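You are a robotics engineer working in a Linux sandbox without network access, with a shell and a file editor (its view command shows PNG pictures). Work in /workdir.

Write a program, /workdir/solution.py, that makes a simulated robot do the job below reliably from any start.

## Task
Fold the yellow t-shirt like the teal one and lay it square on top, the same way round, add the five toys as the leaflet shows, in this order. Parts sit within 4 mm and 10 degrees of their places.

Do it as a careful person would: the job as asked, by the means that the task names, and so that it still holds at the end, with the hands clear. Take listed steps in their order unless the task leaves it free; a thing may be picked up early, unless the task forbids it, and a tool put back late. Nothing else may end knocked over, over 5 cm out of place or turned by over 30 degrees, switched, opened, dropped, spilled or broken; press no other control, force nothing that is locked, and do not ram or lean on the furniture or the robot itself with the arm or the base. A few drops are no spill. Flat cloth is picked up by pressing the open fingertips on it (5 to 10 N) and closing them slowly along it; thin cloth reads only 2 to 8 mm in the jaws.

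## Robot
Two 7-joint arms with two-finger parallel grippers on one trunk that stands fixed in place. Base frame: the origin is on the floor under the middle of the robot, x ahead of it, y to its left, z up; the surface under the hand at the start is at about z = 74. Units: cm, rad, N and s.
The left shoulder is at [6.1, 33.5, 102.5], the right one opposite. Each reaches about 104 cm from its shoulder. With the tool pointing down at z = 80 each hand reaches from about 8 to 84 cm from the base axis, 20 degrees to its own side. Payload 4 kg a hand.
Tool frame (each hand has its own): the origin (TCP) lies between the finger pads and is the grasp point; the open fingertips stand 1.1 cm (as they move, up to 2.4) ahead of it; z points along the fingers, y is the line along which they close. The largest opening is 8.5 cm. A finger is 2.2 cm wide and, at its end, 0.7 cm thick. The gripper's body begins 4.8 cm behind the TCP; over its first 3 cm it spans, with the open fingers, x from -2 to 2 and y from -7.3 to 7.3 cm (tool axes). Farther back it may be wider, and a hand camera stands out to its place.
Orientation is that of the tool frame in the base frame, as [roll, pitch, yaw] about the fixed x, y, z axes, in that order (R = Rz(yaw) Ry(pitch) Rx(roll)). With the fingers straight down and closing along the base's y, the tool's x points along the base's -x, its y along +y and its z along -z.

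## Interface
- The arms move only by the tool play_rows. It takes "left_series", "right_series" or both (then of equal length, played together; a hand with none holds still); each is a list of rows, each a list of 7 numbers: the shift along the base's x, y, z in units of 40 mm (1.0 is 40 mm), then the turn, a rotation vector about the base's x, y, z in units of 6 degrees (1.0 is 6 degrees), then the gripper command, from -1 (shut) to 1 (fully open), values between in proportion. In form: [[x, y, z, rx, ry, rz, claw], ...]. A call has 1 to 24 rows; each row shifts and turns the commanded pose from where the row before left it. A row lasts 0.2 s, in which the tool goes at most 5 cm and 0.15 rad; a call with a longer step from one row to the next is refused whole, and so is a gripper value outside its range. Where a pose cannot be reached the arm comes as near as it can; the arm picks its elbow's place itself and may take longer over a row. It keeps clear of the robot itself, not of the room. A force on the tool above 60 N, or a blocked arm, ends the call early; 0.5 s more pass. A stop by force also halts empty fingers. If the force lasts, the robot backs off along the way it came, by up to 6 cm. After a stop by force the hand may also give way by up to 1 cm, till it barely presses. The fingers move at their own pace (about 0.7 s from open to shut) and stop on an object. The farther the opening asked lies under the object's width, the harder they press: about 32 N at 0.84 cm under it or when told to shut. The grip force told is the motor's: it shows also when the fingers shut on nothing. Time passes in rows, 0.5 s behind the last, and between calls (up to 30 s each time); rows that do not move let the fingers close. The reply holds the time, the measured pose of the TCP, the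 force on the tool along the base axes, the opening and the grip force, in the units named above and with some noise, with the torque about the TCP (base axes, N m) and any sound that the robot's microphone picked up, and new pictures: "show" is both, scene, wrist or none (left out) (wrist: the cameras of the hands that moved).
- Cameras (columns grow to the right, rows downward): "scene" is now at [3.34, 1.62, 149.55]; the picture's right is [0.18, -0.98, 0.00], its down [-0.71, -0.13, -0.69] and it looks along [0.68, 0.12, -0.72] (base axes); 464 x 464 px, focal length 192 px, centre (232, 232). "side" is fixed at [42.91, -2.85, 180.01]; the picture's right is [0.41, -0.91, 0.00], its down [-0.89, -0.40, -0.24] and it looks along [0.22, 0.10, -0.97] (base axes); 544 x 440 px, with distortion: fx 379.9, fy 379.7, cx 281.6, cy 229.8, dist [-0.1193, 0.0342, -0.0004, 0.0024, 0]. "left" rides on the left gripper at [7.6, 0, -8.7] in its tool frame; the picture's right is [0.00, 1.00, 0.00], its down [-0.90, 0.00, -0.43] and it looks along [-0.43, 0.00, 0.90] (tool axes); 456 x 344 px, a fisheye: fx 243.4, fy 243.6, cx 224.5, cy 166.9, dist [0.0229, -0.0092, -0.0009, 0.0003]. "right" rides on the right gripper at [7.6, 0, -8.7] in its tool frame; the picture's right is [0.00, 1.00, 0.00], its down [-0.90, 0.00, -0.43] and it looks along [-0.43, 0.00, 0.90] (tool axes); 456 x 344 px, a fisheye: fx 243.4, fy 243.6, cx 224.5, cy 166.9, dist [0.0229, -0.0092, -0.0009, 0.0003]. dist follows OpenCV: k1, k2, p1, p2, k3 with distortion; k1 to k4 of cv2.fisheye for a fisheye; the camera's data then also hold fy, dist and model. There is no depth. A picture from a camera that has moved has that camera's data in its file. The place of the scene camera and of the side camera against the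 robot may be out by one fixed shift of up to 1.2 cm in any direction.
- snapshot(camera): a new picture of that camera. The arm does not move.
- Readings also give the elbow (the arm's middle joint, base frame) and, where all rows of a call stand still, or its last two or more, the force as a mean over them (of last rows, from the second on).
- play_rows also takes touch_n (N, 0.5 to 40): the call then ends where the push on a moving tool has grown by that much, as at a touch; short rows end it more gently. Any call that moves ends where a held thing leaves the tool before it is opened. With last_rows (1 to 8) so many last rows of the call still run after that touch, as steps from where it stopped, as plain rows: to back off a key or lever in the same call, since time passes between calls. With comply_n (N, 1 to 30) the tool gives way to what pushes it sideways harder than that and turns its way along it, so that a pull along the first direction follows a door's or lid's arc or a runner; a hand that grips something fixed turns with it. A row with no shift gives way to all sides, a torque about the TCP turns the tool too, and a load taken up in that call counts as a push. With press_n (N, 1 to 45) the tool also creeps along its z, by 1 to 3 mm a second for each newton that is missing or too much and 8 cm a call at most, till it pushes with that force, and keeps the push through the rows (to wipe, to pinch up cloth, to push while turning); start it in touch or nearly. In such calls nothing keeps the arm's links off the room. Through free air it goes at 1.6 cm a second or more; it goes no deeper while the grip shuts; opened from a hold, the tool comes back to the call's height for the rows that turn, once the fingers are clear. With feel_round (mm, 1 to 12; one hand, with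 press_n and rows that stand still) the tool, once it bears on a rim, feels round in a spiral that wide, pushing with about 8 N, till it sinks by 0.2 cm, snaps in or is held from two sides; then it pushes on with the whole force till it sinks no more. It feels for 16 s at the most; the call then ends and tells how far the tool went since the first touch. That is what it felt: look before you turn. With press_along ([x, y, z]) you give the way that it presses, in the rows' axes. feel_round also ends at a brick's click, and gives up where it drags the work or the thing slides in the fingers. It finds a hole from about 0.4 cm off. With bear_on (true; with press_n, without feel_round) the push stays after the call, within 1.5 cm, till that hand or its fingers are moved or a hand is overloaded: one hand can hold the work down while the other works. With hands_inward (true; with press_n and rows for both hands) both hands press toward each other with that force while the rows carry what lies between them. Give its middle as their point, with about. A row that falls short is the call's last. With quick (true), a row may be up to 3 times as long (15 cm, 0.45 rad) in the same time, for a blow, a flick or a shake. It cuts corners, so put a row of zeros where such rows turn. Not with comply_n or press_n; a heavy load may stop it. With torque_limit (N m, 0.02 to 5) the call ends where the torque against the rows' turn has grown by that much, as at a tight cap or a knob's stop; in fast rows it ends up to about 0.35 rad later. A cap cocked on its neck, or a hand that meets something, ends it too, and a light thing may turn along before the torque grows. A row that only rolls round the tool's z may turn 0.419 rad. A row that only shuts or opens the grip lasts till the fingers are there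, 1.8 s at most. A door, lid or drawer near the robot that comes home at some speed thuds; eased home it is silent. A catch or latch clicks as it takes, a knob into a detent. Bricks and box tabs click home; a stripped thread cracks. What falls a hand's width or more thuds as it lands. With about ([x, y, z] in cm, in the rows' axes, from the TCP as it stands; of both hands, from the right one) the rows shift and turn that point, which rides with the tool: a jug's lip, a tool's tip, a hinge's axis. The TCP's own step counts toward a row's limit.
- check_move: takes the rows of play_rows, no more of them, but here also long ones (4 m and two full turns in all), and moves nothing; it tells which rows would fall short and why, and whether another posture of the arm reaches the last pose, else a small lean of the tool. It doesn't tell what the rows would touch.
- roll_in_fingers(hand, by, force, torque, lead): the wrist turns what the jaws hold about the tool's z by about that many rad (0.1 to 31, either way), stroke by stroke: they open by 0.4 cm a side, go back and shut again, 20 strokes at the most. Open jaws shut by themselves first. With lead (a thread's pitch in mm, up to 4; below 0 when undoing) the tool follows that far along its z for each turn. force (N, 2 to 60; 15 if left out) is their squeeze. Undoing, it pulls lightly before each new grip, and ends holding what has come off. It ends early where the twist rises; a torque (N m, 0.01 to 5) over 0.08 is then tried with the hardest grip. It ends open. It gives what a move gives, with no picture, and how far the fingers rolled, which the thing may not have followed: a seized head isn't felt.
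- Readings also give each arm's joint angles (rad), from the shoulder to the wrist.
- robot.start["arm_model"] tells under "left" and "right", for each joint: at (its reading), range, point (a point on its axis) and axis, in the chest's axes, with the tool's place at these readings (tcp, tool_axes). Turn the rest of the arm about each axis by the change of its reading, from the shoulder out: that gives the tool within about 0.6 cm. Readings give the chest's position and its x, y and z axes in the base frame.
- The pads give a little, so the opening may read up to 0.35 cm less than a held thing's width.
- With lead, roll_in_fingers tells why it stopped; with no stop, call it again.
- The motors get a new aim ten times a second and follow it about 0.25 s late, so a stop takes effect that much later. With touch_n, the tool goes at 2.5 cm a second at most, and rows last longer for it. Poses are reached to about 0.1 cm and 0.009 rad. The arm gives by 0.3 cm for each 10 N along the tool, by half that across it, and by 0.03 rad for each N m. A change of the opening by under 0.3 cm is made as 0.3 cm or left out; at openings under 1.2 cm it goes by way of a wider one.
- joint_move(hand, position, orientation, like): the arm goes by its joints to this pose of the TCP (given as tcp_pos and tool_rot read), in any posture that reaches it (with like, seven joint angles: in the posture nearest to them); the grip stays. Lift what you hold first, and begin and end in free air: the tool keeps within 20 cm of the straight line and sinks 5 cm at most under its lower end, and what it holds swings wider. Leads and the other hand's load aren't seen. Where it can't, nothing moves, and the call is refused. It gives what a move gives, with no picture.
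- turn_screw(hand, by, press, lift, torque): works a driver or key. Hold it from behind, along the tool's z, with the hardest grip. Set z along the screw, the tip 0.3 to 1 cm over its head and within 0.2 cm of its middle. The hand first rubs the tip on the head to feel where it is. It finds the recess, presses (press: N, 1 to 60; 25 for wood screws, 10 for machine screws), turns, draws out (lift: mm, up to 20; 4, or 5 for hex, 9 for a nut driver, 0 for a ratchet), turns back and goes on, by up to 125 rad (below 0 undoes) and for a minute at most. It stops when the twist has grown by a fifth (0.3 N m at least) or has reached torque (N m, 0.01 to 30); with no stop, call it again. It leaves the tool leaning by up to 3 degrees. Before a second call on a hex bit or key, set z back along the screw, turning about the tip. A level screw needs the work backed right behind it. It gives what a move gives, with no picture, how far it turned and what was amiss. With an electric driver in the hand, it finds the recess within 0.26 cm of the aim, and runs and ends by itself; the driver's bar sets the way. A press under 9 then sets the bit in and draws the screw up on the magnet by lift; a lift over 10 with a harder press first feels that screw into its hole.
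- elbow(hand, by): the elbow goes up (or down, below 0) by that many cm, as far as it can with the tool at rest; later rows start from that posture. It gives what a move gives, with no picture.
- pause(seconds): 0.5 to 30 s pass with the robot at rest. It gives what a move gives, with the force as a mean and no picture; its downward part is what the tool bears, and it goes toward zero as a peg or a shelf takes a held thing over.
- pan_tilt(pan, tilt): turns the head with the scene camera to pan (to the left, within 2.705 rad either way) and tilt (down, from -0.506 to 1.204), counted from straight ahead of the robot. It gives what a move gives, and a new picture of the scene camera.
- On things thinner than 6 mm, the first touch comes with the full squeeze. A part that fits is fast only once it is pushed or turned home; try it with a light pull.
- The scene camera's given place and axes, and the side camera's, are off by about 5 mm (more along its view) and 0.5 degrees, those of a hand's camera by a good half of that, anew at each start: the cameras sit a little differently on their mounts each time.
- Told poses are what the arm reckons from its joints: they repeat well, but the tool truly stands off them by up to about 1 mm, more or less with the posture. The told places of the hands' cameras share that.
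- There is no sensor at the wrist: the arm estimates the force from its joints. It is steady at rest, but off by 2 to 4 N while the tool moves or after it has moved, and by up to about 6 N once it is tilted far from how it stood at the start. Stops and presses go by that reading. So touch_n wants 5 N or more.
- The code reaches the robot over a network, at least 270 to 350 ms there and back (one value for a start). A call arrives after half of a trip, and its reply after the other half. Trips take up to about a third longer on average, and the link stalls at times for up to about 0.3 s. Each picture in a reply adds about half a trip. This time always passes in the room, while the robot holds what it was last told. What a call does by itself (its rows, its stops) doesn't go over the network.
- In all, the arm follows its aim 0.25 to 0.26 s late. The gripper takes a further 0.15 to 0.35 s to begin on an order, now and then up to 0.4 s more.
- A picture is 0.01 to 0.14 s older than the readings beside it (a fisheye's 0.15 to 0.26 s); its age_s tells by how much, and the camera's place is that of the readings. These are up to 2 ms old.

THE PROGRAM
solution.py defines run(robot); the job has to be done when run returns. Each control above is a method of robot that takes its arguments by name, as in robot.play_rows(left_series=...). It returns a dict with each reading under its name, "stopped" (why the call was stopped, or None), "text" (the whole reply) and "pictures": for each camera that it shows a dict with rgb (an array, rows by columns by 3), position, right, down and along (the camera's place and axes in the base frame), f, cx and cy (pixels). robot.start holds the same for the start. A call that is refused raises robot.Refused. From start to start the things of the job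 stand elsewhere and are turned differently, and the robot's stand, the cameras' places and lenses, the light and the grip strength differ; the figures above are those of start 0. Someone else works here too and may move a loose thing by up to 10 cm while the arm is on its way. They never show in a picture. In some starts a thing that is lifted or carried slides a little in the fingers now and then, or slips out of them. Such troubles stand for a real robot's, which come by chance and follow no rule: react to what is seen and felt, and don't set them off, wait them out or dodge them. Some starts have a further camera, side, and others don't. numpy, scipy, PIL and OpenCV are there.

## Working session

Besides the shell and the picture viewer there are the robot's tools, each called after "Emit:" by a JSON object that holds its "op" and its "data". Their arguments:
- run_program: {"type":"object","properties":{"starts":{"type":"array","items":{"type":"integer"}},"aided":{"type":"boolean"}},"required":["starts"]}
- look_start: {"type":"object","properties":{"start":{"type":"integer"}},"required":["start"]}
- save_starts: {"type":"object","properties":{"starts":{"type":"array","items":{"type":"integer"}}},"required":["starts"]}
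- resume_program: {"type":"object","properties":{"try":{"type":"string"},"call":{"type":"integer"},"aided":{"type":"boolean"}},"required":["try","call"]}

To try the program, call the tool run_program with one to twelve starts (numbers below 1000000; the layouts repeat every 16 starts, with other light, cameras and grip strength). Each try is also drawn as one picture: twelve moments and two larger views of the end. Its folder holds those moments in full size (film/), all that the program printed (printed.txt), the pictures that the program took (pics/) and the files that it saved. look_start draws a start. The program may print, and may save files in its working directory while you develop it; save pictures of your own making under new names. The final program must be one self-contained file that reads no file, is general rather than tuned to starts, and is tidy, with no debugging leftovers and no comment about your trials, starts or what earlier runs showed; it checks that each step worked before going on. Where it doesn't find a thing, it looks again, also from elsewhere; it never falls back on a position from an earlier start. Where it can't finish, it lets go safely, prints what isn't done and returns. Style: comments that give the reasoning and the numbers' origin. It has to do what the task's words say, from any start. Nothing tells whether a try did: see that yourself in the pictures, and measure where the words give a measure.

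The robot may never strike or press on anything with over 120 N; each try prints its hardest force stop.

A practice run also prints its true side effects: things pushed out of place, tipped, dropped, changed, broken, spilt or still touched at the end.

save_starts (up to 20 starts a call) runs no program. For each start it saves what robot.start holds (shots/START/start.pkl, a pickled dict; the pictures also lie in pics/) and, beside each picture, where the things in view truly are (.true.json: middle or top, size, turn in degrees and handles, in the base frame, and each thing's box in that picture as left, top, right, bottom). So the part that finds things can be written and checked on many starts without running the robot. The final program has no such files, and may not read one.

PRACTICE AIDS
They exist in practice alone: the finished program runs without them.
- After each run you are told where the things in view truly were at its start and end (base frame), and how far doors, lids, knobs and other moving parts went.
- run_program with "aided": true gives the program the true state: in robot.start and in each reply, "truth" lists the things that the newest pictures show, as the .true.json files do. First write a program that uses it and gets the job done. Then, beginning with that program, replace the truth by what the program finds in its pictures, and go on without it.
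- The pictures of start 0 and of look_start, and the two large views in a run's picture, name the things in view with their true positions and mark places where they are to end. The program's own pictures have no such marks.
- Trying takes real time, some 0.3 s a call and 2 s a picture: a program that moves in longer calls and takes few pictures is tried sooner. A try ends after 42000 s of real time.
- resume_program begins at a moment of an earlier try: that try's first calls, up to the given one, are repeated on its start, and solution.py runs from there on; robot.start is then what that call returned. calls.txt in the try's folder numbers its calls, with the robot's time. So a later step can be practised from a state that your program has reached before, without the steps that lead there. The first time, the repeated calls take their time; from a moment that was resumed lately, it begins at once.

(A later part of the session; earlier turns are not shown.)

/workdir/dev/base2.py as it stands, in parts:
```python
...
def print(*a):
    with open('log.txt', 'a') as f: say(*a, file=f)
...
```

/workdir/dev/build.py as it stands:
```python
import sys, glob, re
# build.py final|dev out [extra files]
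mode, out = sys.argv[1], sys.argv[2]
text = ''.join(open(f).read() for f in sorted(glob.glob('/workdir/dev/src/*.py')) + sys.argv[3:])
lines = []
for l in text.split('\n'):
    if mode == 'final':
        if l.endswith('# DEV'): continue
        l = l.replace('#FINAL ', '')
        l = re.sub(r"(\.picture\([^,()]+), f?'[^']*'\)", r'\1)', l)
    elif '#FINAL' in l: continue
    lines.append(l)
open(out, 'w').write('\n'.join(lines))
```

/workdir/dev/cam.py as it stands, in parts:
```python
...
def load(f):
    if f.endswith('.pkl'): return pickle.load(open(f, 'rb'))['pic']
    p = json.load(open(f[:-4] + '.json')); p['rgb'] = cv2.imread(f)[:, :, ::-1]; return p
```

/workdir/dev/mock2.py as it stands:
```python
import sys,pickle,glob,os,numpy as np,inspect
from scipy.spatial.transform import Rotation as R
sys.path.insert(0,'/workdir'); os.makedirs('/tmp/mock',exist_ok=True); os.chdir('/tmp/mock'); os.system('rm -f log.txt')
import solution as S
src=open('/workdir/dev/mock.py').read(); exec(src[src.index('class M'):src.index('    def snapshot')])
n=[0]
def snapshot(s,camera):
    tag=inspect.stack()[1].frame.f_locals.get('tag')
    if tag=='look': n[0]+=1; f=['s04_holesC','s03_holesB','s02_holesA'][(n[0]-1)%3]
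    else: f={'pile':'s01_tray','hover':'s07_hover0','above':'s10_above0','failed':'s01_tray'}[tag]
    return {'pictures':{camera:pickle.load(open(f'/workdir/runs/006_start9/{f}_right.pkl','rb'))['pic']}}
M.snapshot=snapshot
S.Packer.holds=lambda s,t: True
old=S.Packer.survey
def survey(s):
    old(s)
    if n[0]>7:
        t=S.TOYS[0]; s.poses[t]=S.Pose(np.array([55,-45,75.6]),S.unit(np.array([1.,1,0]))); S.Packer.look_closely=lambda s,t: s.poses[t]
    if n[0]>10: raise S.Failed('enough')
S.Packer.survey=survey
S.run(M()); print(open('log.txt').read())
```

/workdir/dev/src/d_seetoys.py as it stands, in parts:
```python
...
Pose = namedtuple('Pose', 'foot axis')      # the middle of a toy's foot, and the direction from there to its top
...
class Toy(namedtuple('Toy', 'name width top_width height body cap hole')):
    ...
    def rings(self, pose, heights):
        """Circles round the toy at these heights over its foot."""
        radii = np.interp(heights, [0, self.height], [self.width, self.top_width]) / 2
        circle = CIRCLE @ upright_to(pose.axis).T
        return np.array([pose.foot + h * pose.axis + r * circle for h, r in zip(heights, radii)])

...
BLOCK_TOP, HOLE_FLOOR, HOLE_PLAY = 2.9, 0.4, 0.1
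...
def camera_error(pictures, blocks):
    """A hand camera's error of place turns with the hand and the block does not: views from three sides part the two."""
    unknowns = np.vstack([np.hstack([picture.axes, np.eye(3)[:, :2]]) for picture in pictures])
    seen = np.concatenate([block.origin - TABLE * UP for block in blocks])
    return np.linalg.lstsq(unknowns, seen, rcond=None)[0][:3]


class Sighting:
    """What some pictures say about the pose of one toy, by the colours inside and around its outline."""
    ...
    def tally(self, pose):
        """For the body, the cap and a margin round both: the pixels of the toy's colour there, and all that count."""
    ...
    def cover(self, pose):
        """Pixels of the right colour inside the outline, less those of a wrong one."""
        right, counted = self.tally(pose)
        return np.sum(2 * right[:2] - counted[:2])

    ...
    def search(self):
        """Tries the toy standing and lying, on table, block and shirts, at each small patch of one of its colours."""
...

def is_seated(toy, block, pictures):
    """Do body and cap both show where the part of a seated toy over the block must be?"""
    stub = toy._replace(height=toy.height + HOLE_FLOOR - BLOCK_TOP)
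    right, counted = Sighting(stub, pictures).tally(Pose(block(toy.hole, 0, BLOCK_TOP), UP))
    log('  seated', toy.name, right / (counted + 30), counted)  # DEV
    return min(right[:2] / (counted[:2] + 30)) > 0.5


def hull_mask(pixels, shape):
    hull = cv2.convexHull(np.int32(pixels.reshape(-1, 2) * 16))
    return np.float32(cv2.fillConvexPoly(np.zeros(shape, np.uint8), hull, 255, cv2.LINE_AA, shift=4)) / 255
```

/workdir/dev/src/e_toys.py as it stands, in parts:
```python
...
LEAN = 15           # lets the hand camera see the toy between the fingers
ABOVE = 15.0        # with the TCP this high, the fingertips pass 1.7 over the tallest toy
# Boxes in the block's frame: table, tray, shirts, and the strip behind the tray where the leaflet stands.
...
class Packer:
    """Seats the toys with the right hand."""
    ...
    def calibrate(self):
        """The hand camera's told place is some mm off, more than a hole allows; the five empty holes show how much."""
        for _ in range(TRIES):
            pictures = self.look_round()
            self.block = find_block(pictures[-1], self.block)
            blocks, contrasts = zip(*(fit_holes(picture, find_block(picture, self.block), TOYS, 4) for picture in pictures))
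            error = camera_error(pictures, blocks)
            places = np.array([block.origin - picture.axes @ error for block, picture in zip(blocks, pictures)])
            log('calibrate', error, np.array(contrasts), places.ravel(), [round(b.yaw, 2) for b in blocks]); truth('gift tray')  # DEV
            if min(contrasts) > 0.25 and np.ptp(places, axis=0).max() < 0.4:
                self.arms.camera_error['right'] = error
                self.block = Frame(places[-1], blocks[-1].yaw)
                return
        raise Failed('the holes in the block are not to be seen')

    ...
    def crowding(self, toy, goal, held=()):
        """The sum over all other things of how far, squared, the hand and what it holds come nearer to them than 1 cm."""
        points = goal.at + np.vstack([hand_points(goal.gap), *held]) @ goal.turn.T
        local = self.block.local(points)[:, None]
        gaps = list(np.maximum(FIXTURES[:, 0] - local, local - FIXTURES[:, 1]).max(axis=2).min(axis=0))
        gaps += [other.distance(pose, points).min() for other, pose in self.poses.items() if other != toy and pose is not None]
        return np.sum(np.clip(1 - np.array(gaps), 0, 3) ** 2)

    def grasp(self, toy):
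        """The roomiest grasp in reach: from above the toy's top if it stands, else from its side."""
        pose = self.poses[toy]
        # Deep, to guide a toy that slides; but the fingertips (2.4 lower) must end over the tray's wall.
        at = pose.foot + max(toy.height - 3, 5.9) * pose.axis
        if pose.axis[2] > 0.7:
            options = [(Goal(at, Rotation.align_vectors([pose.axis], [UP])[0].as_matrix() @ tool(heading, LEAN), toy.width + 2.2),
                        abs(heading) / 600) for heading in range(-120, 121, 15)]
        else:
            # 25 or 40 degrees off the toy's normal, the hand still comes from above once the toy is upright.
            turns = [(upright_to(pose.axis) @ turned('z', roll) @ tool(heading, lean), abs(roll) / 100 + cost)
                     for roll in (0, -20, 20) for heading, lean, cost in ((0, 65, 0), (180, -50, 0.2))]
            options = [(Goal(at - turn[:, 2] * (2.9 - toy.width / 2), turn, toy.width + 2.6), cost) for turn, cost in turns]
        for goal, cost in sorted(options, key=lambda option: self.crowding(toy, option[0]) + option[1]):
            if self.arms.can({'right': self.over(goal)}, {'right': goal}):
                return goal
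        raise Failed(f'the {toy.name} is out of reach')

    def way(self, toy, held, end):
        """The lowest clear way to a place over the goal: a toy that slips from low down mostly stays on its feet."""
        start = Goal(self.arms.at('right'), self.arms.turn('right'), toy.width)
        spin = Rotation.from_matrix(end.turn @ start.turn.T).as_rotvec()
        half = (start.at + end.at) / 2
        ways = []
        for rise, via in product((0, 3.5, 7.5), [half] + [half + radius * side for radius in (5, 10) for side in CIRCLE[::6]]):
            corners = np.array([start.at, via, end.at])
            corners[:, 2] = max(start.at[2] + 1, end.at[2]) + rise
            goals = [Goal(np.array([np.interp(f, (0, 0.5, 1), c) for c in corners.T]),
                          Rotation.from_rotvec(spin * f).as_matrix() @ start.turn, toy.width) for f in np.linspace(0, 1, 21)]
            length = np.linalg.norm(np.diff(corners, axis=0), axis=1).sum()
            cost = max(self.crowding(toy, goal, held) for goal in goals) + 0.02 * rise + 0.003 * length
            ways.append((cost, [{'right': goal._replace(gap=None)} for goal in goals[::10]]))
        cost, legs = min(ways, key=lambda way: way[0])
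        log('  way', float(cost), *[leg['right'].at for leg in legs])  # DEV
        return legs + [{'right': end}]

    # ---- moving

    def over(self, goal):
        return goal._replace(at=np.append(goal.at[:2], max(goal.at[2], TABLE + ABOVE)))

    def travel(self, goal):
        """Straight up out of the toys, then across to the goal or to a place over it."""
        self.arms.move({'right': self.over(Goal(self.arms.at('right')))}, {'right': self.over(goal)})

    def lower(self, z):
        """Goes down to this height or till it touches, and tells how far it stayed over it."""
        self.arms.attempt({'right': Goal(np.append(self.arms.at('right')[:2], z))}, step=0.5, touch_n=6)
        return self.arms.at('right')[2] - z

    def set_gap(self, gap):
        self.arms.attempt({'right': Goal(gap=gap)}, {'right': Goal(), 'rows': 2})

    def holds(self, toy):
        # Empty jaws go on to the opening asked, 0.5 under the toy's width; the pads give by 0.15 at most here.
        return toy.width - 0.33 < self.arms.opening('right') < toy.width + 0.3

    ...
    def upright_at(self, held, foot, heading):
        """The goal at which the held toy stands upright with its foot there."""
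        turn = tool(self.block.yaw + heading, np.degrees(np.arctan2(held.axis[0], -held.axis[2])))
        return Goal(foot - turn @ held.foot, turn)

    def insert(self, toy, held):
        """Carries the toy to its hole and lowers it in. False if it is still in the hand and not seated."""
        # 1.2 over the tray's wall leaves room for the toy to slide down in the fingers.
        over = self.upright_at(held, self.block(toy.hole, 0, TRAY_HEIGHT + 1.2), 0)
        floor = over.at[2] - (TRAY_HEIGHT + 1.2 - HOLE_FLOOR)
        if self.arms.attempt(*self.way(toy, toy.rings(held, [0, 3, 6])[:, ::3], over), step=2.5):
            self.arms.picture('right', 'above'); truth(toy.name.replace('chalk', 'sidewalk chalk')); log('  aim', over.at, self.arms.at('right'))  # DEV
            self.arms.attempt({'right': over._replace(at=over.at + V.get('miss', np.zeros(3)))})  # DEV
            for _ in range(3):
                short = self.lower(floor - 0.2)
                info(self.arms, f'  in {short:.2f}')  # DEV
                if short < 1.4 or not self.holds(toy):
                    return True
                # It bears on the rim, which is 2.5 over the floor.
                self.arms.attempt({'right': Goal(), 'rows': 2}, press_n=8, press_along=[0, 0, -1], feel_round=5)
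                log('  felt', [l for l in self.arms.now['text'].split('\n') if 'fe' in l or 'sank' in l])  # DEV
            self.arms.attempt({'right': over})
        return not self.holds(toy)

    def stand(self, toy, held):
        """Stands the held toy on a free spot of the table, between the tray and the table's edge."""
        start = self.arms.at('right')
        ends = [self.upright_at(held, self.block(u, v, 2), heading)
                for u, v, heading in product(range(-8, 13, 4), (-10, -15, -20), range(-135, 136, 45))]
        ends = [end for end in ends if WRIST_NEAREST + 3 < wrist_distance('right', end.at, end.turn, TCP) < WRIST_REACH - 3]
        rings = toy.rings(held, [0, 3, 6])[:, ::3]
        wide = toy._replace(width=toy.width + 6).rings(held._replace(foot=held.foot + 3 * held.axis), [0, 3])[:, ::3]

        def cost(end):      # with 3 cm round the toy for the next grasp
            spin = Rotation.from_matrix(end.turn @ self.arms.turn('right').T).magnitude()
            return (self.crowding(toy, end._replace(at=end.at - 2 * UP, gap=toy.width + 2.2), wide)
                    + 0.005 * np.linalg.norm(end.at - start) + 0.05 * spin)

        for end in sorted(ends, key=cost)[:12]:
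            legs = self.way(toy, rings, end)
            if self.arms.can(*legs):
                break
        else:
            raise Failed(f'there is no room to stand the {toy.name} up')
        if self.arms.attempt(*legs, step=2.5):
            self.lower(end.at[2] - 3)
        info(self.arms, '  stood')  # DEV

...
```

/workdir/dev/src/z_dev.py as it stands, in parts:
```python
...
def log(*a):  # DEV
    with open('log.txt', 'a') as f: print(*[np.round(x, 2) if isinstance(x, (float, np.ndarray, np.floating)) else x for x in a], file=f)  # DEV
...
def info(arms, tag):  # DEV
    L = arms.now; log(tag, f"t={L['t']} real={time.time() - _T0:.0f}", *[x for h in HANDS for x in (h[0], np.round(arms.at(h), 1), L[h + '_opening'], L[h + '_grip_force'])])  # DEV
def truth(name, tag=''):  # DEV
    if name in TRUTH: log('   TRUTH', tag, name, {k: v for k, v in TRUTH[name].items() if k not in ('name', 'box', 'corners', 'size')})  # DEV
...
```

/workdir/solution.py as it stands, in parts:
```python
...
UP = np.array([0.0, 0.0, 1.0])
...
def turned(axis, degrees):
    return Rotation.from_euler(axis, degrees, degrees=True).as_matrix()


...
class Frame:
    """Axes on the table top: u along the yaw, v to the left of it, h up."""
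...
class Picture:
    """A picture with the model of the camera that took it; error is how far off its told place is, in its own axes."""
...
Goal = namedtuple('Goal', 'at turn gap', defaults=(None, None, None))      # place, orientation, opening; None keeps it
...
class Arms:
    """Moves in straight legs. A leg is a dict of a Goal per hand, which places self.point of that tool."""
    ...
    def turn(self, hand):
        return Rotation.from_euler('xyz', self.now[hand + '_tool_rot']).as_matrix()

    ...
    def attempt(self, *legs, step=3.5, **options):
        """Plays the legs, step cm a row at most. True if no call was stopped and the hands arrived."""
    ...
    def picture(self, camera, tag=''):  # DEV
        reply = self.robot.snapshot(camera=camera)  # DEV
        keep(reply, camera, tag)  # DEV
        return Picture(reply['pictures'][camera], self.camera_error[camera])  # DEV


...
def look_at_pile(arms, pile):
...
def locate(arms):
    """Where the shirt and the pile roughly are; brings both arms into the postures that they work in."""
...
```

```bash
cd /workdir; python3 - <<'E'
import re
p='dev/src/e_toys.py'; s=open(p).read()
def rep(a,b):
    global s
    assert s.count(a)==1,(s.count(a),a); s=s.replace(a,b)
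rep("""ABOVE = 15.0 ""","""CARRY = 5.2         # height of a carried toy's foot: 1.6 over the tray's wall, and more than the 4 that the fingers cover of it
ABOVE = 15.0 """)
rep("""                self.arms.camera_error['right'] = error
                self.block = Frame(places[-1], blocks[-1].yaw)
                return
""","""                self.arms.camera_error['right'] = error
                self.block = Frame(places[-1], blocks[-1].yaw)
                return
""")
rep("""        # Deep, to guide a toy that slides; but the fingertips (2.4 lower) must end over the tray's wall.
        at = pose.foot + max(toy.height - 3, 5.9) * pose.axis
""","""        # Near the top, so that a toy that slips down to the table comes clear of the fingers and is not dragged
        # against the light tray. The fingertips (2.5 lower) must also end over the tray's wall.
        at = pose.foot + max(toy.height - 1.5, 5.9) * pose.axis
""")
a=s.index("    def way(self"); b=s.index("    # ---- moving")
s=s[:a]+'''    def way(self, toy, held, end):
        """The lowest clear way to a place over the goal: a toy that slips from low down mostly stays on its feet.

        It turns beside the tray and its last leg is short, so it does not lead over the holes of other toys.
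        """
        start = Goal(self.arms.at('right'), self.arms.turn('right'))
        spin = Rotation.from_matrix(end.turn @ start.turn.T).as_rotvec()
        parts = np.linspace(0, 1, 21)
        turns = Rotation.from_rotvec(np.outer(parts, spin)).as_matrix() @ start.turn
        ways = []
        for rise, u, v in product((0, 3.5, 7), range(-14, 20, 3), (-7, -12, -18)):
            corners = np.array([start.at, self.block(u, v), end.at])
            corners[:, 2] = max(start.at[2] + 1, end.at[2]) + rise
            places = np.transpose([np.interp(parts, (0, 0.5, 1), corner) for corner in corners.T])
            goals = [Goal(at, turn, toy.width) for at, turn in zip(places, turns)]
            lengths = np.linalg.norm(np.diff(corners, axis=0), axis=1)
            cost = max(self.crowding(toy, goal, held) for goal in goals) + 0.03 * rise + lengths @ [0.002, 0.005]
            ways.append((cost, [{'right': goal._replace(gap=None)} for goal in goals[::10]]))
        cost, legs = min(ways, key=lambda way: way[0])  # DEV
        log('  way', float(cost), *[leg['right'].at for leg in legs])  # DEV
        return min(ways, key=lambda way: way[0])[1]

'''+s[b:]
a=s.index("    def insert(self"); b=s.index("    def stand(self")
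s=s[:a]+'''    def insert(self, toy, held):
        """Carries the toy to its hole and lowers it in. False if it is still in the hand and not seated."""
        over = self.upright_at(held, self.block(toy.hole, 0, CARRY), 0)
        floor = over.at[2] - CARRY + HOLE_FLOOR
        if sabotage(self, toy, held, over): return True  # DEV
        if self.arms.attempt(*self.way(toy, toy.rings(held, [0, 3, 6])[:, ::3], over), step=2.5):
            self.arms.picture('right', 'above'); truth(toy.name.replace('chalk', 'sidewalk chalk')); log('  aim', over.at, self.arms.at('right'))  # DEV
            for last in (False, False, True):
                short = self.lower(floor - 0.2)
                info(self.arms, f'  in {short:.2f}')  # DEV
                if short < 1.4 or not self.holds(toy):
                    return True
                if not last:    # it bears on the rim, which is 2.5 over the floor
                    self.arms.attempt({'right': Goal(), 'rows': 2}, press_n=8, press_along=[0, 0, -1], feel_round=5)
            # It may have slid down to the fingertips, and must clear the tray even then.
            self.arms.attempt({'right': Goal(np.append(self.arms.at('right')[:2], over.at[2] + 2.5))})
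        return not self.holds(toy)

'''+s[b:]
open(p,'w').write(s)

p='dev/src/d_seetoys.py'; s=open(p).read()
a=s.index("def is_seated"); b=s.index("def hull_mask")
s=s[:a]+'''def is_seated(toy, block, pictures):
    """Do body and cap show where those of a seated toy must be, rather than those of one stuck on the rim?"""
    pose = Pose(block(toy.hole, 0, BLOCK_TOP), UP)
    stub = Sighting(toy._replace(height=toy.height + HOLE_FLOOR - BLOCK_TOP), pictures)
    right, counted = stub.tally(pose)
    body, cap, _ = right / (counted + 30)
    if cap > 0.45 or body > 0.1: log('  seated', toy.name, right / (counted + 30), float(stub.cover(pose)), float(Sighting(toy, pictures).cover(pose)))  # DEV
    # Little of the body shows under the cap, and print and glare take up to two thirds of that.
    return body > 0.15 and cap > 0.55 and stub.cover(pose) > Sighting(toy, pictures).cover(pose)


'''+s[b:]
open(p,'w').write(s)
E
cat >> dev/src/z_dev.py <<'E'
def sabotage(*a): return False  # DEV
E
cat > dev/x_ids.py <<'E'
IDS = {(77.9, 41.2): 0, (68.3, 42.2): 1, (70.1, 43.5): 2, (67.3, 39.9): 3, (65.6, 42.5): 4, (72.8, 36.1): 5, (72.9, 40.0): 6, (67.6, 33.2): 7, (66.7, 29.1): 8, (73.8, 36.0): 9, (65.6, 34.9): 10, (75.4, 28.4): 11, (56.4, 43.8): 12, (59.9, 46.6): 13, (58.8, 33.3): 14, (64.4, 29.7): 15}
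def layout(robot):
    TRUTH.update({t['name']: t for t in robot.start['truth']})
    c = np.array(TRUTH['yellow t-shirt']['centre'][:2]); return IDS[min(IDS, key=lambda k: np.linalg.norm(c - k))]
E
cat > dev/x_toys.py <<'E'
PLAN = {4: {'bubble bottle': 'topple', 'chalk': 'topple'}, 5: {'kaleidoscope': 'topple', 'bead tube': 'topple'},
        6: {'dough tub': 'topple', 'kaleidoscope': 'rim'}, 9: {'bubble bottle': 'rim', 'chalk': 'rim', 'dough tub': 'rim'},
        12: {'bubble bottle': 'miss', 'kaleidoscope': 'miss', 'dough tub': 'miss', 'chalk': 'miss', 'bead tube': 'far'},
        13: {'bubble bottle': 'drop', 'kaleidoscope': 'drop', 'dough tub': 'drop', 'chalk': 'drop', 'bead tube': 'drop'}}
TODO = {}
def sabotage(self, toy, held, over):
    kind = TODO.pop(toy.name, None); arms = self.arms
    if kind: log('  SABOTAGE', kind)
    if kind == 'topple':
        arms.attempt({'right': Goal(arms.at('right') + 2.5 * UP)}, {'right': Goal(None, turned('y', 30) @ arms.turn('right'))})
        self.set_gap(toy.width + 2); arms.robot.pause(seconds=2)
        return True
    if kind == 'drop':
        arms.attempt({'right': Goal(arms.at('right') + CARRY * UP)}); self.set_gap(toy.width + 1)
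        return True
    if kind == 'rim':
        arms.attempt(*self.way(toy, toy.rings(held, [0, 3, 6])[:, ::3], over._replace(at=over.at + [0.3, 0.5, 0])), step=2.5)
        self.lower(over.at[2] - 3); self.set_gap(toy.width + 1.4)
        return True
    if kind == 'miss': over.at[:2] += [0.3, -0.3]
    if kind == 'far': over.at[:2] += [0, -1.2]
    return False
def run(robot):
    arms = Arms(robot); TODO.update(PLAN.get(layout(robot), {}))
    try:
        shirt, pile = locate(arms)
        pile = look_at_pile(arms, pile)
        Packer(arms, pile).run()
        print('DONE'); info(arms, 'DONE')
    except Failed as e:
        print('FAILED', e); info(arms, 'failed'); arms.picture('scene', 'failed')
E
python3 dev/build.py dev solution.py dev/x_ids.py dev/x_toys.py
cat > /tmp/ts.py <<'E'
import sys,pickle,glob,numpy as np,re,time
sys.path.insert(0,'/workdir')
import solution as S
S.log=print
for run in sorted(glob.glob('runs/014_start*'))[:12]:
    L=open(run+'/log.txt').read()
    err=np.array(re.search(r'calibrate \[(.*?)\]',L).group(1).split(),float)
    fs=sorted(glob.glob(run+'/s*_look_right.pkl'))
    for k in (3,6,12):
        ds=[pickle.load(open(f,'rb')) for f in fs[k:k+3]]
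        P=[S.Picture(d['pic'],err) for d in ds]
        tr=[t for t in ds[-1]['truth'] if t['name']=='gift tray'][0]
        b=S.Frame(tr['centre'],tr['yaw']+90); b=S.Frame(b(0,-12.2),b.yaw)
        print(run,k,[int(S.is_seated(t,b,P)) for t in S.TOYS])
E
python3 /tmp/ts.py | sed 's/runs.014_//' | cut -c1-120 | head -90
```

```text
start0 3 [0, 0, 0, 0, 0]
  seated bubble bottle [4.56019925e-01 8.20488232e-01 7.02170409e-05] 1657.4610227618086 -1275.167699005629
start0 6 [1, 0, 0, 0, 0]
  seated bubble bottle [4.13229489e-01 8.15206441e-01 7.37473305e-04] 1524.4146826009774 -1430.4451931799863
start0 12 [1, 0, 0, 0, 0]
start1 3 [0, 0, 0, 0, 0]
  seated bubble bottle [5.03331360e-01 7.57024386e-01 5.94292307e-04] 1408.5863963775096 -1586.0621372669489
start1 6 [1, 0, 0, 0, 0]
  seated bubble bottle [0.5073323  0.74659375 0.00113317] 1373.2145603857462 -1711.9220229554355
start1 12 [1, 0, 0, 0, 0]
start11 3 [0, 0, 0, 0, 0]
  seated bubble bottle [0.46002757 0.75733978 0.00416245] 1197.517402955028 -1213.3871949641489
start11 6 [1, 0, 0, 0, 0]
  seated bubble bottle [0.46701814 0.80509588 0.00346131] 1447.7086071138544 -1287.482998742893
start11 12 [1, 0, 0, 0, 0]
start12 3 [0, 0, 0, 0, 0]
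  seated bubble bottle [0.41565531 0.73547086 0.0044348 ] 1021.8591219733587 -1277.79604159157
start12 6 [1, 0, 0, 0, 0]
  seated bubble bottle [0.39278383 0.73188644 0.00808794] 911.1703613404948 -1660.5959612540091
start12 12 [1, 0, 0, 0, 0]
start13 3 [0, 0, 0, 0, 0]
  seated bubble bottle [0.39041642 0.80747178 0.        ] 1414.1622596276663 -1104.587847739403
start13 6 [1, 0, 0, 0, 0]
  seated bubble bottle [3.84959933e-01 8.06224377e-01 1.23399163e-05] 1369.3296148990796 -1248.2669827620707
start13 12 [1, 0, 0, 0, 0]
start14 3 [0, 0, 0, 0, 0]
start14 6 [0, 0, 0, 0, 0]
  seated bubble bottle [3.83808050e-01 7.52346577e-01 1.81645738e-04] 998.0208819831687 -1685.317112631441
start14 12 [1, 0, 0, 0, 0]
start15 3 [0, 0, 0, 0, 0]
  seated bubble bottle [3.33363048e-01 7.65472243e-01 6.09059238e-07] 1046.5207987072445 -1486.157997271178
start15 6 [1, 0, 0, 0, 0]
  seated bubble bottle [3.75174721e-01 7.52100842e-01 8.75984831e-05] 1073.0028431508601 -1344.2731478274095
start15 12 [1, 0, 0, 0, 0]
start3 3 [0, 0, 0, 0, 0]
  seated bubble bottle [3.66224800e-01 7.50556981e-01 2.72442891e-05] 937.7539122649368 -1636.3118820910722
start3 6 [1, 0, 0, 0, 0]
  seated bubble bottle [3.59838647e-01 7.32770225e-01 1.20302836e-04] 861.5008126614887 -1788.0575471396173
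  seated dough tub [0.13374087 0.         0.03363944] -1482.3188247680664 -2465.0092067718506
start3 12 [1, 0, 0, 0, 0]
start5 3 [0, 0, 0, 0, 0]
  seated bubble bottle [4.14263646e-01 7.66904909e-01 4.91752307e-06] 1130.5185334802773 -1885.1856355597456
start5 6 [1, 0, 0, 0, 0]
  seated bubble bottle [4.11755527e-01 7.52622743e-01 6.62883480e-05] 1050.1484821802276 -2000.325281786903
start5 12 [1, 0, 0, 0, 0]
start6 3 [0, 0, 0, 0, 0]
  seated bubble bottle [2.75494632e-01 7.89443466e-01 2.59325057e-06] 962.9941629525745 -1659.263341033289
start6 6 [1, 0, 0, 0, 0]
  seated bubble bottle [0.26242779 0.899882   0.        ] 2176.651195972142 -509.4006964145601
start6 12 [1, 0, 0, 0, 0]
start7 3 [0, 0, 0, 0, 0]
  seated bubble bottle [0.44552507 0.79714888 0.00255388] 1402.2321926919992 -1560.894651438921
start7 6 [1, 0, 0, 0, 0]
  seated bubble bottle [0.44521209 0.79698714 0.00271637] 1412.7129995534992 -1532.3489493662482
start7 12 [1, 0, 0, 0, 0]
start8 3 [0, 0, 0, 0, 0]
  seated bubble bottle [0.38975129 0.76588336 0.        ] 1170.390169157996 -1501.6346656265916
start8 6 [1, 0, 0, 0, 0]
  seated bubble bottle [0.3925798  0.76433243 0.        ] 1172.1620242839508 -1462.8655889619772
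start8 12 [1, 0, 0, 0, 0]
```

```bash
cd /workdir; sed -i 's/^S.run(M())/S.layout=lambda r:0\nS.run(M())/' dev/mock2.py; time python3 dev/mock2.py 2>&1 | grep -v "TRUTH\|pose" | cut -c1-200 | tail -22
```

```text
FAILED enough
locate [51.35 36.   74.  ] 0.0 0.92 [59.6  -7.56 74.  ] 3.5 0.55
pile [60.4  -7.01 74.  ] 0.26 0.7
calibrate [-0.03 -0.28  0.05] [0.8  0.72 0.82] [ 60.19 -22.82  74.    60.21 -22.83  74.01  60.21 -22.78  73.98] [0.06, 0.05, 0.06]
block [ 60.21 -22.78  74.  ] 0.05 0.82
  close bubble bottle [ 50.18 -30.32  78.6 ] [0. 0. 1.] 0.72
  grasp [ 50.18 -30.32  81.7 ] [180. -15.   0.] 0.0
  grip t=33.6 real=4 l [ 55.1  29.1 101.6] 8.5 0.1 r [ 50.2 -30.3  81.7] 2.7 0.1
  way 0.04 [ 50.18 -30.32  86.9 ] [ 49.21 -29.79  86.9 ] [ 49.01 -22.79  86.9 ]
  aim [ 49.01 -22.79  86.9 ] [ 49.01 -22.79  86.9 ]
  in 0.00 t=38.6 real=5 l [ 55.1  29.1 101.6] 8.5 0.1 r [ 49.  -22.8  81.9] 2.7 0.1
block [ 60.2  -22.78  74.  ] 0.08 0.82
  grasp [ 60.55 -38.88  76.71] [158.12  23.4   35.94] 8.97
  grip t=62.4 real=9 l [ 55.1  29.1 101.6] 8.5 0.1 r [ 60.5 -38.9  76.7] 2.7 0.1
  way 3.65 [ 60.55 -38.88  84.25] [ 46.22 -34.8   84.25] [ 59.39 -33.62  84.25]
  stood t=68.8 real=9 l [ 55.1  29.1 101.6] 8.5 0.1 r [ 59.4 -33.6  81.2] 2.7 0.1
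block [ 60.21 -22.78  74.  ] 0.03 0.82
failed t=80.80000000000001 real=13 l [ 55.1  29.1 101.6] 8.5 0.1 r [ 55.2 -22.8  91.9] 8.5 0.1

real	0m13.316s
user	0m15.515s
sys	0m0.150s
```

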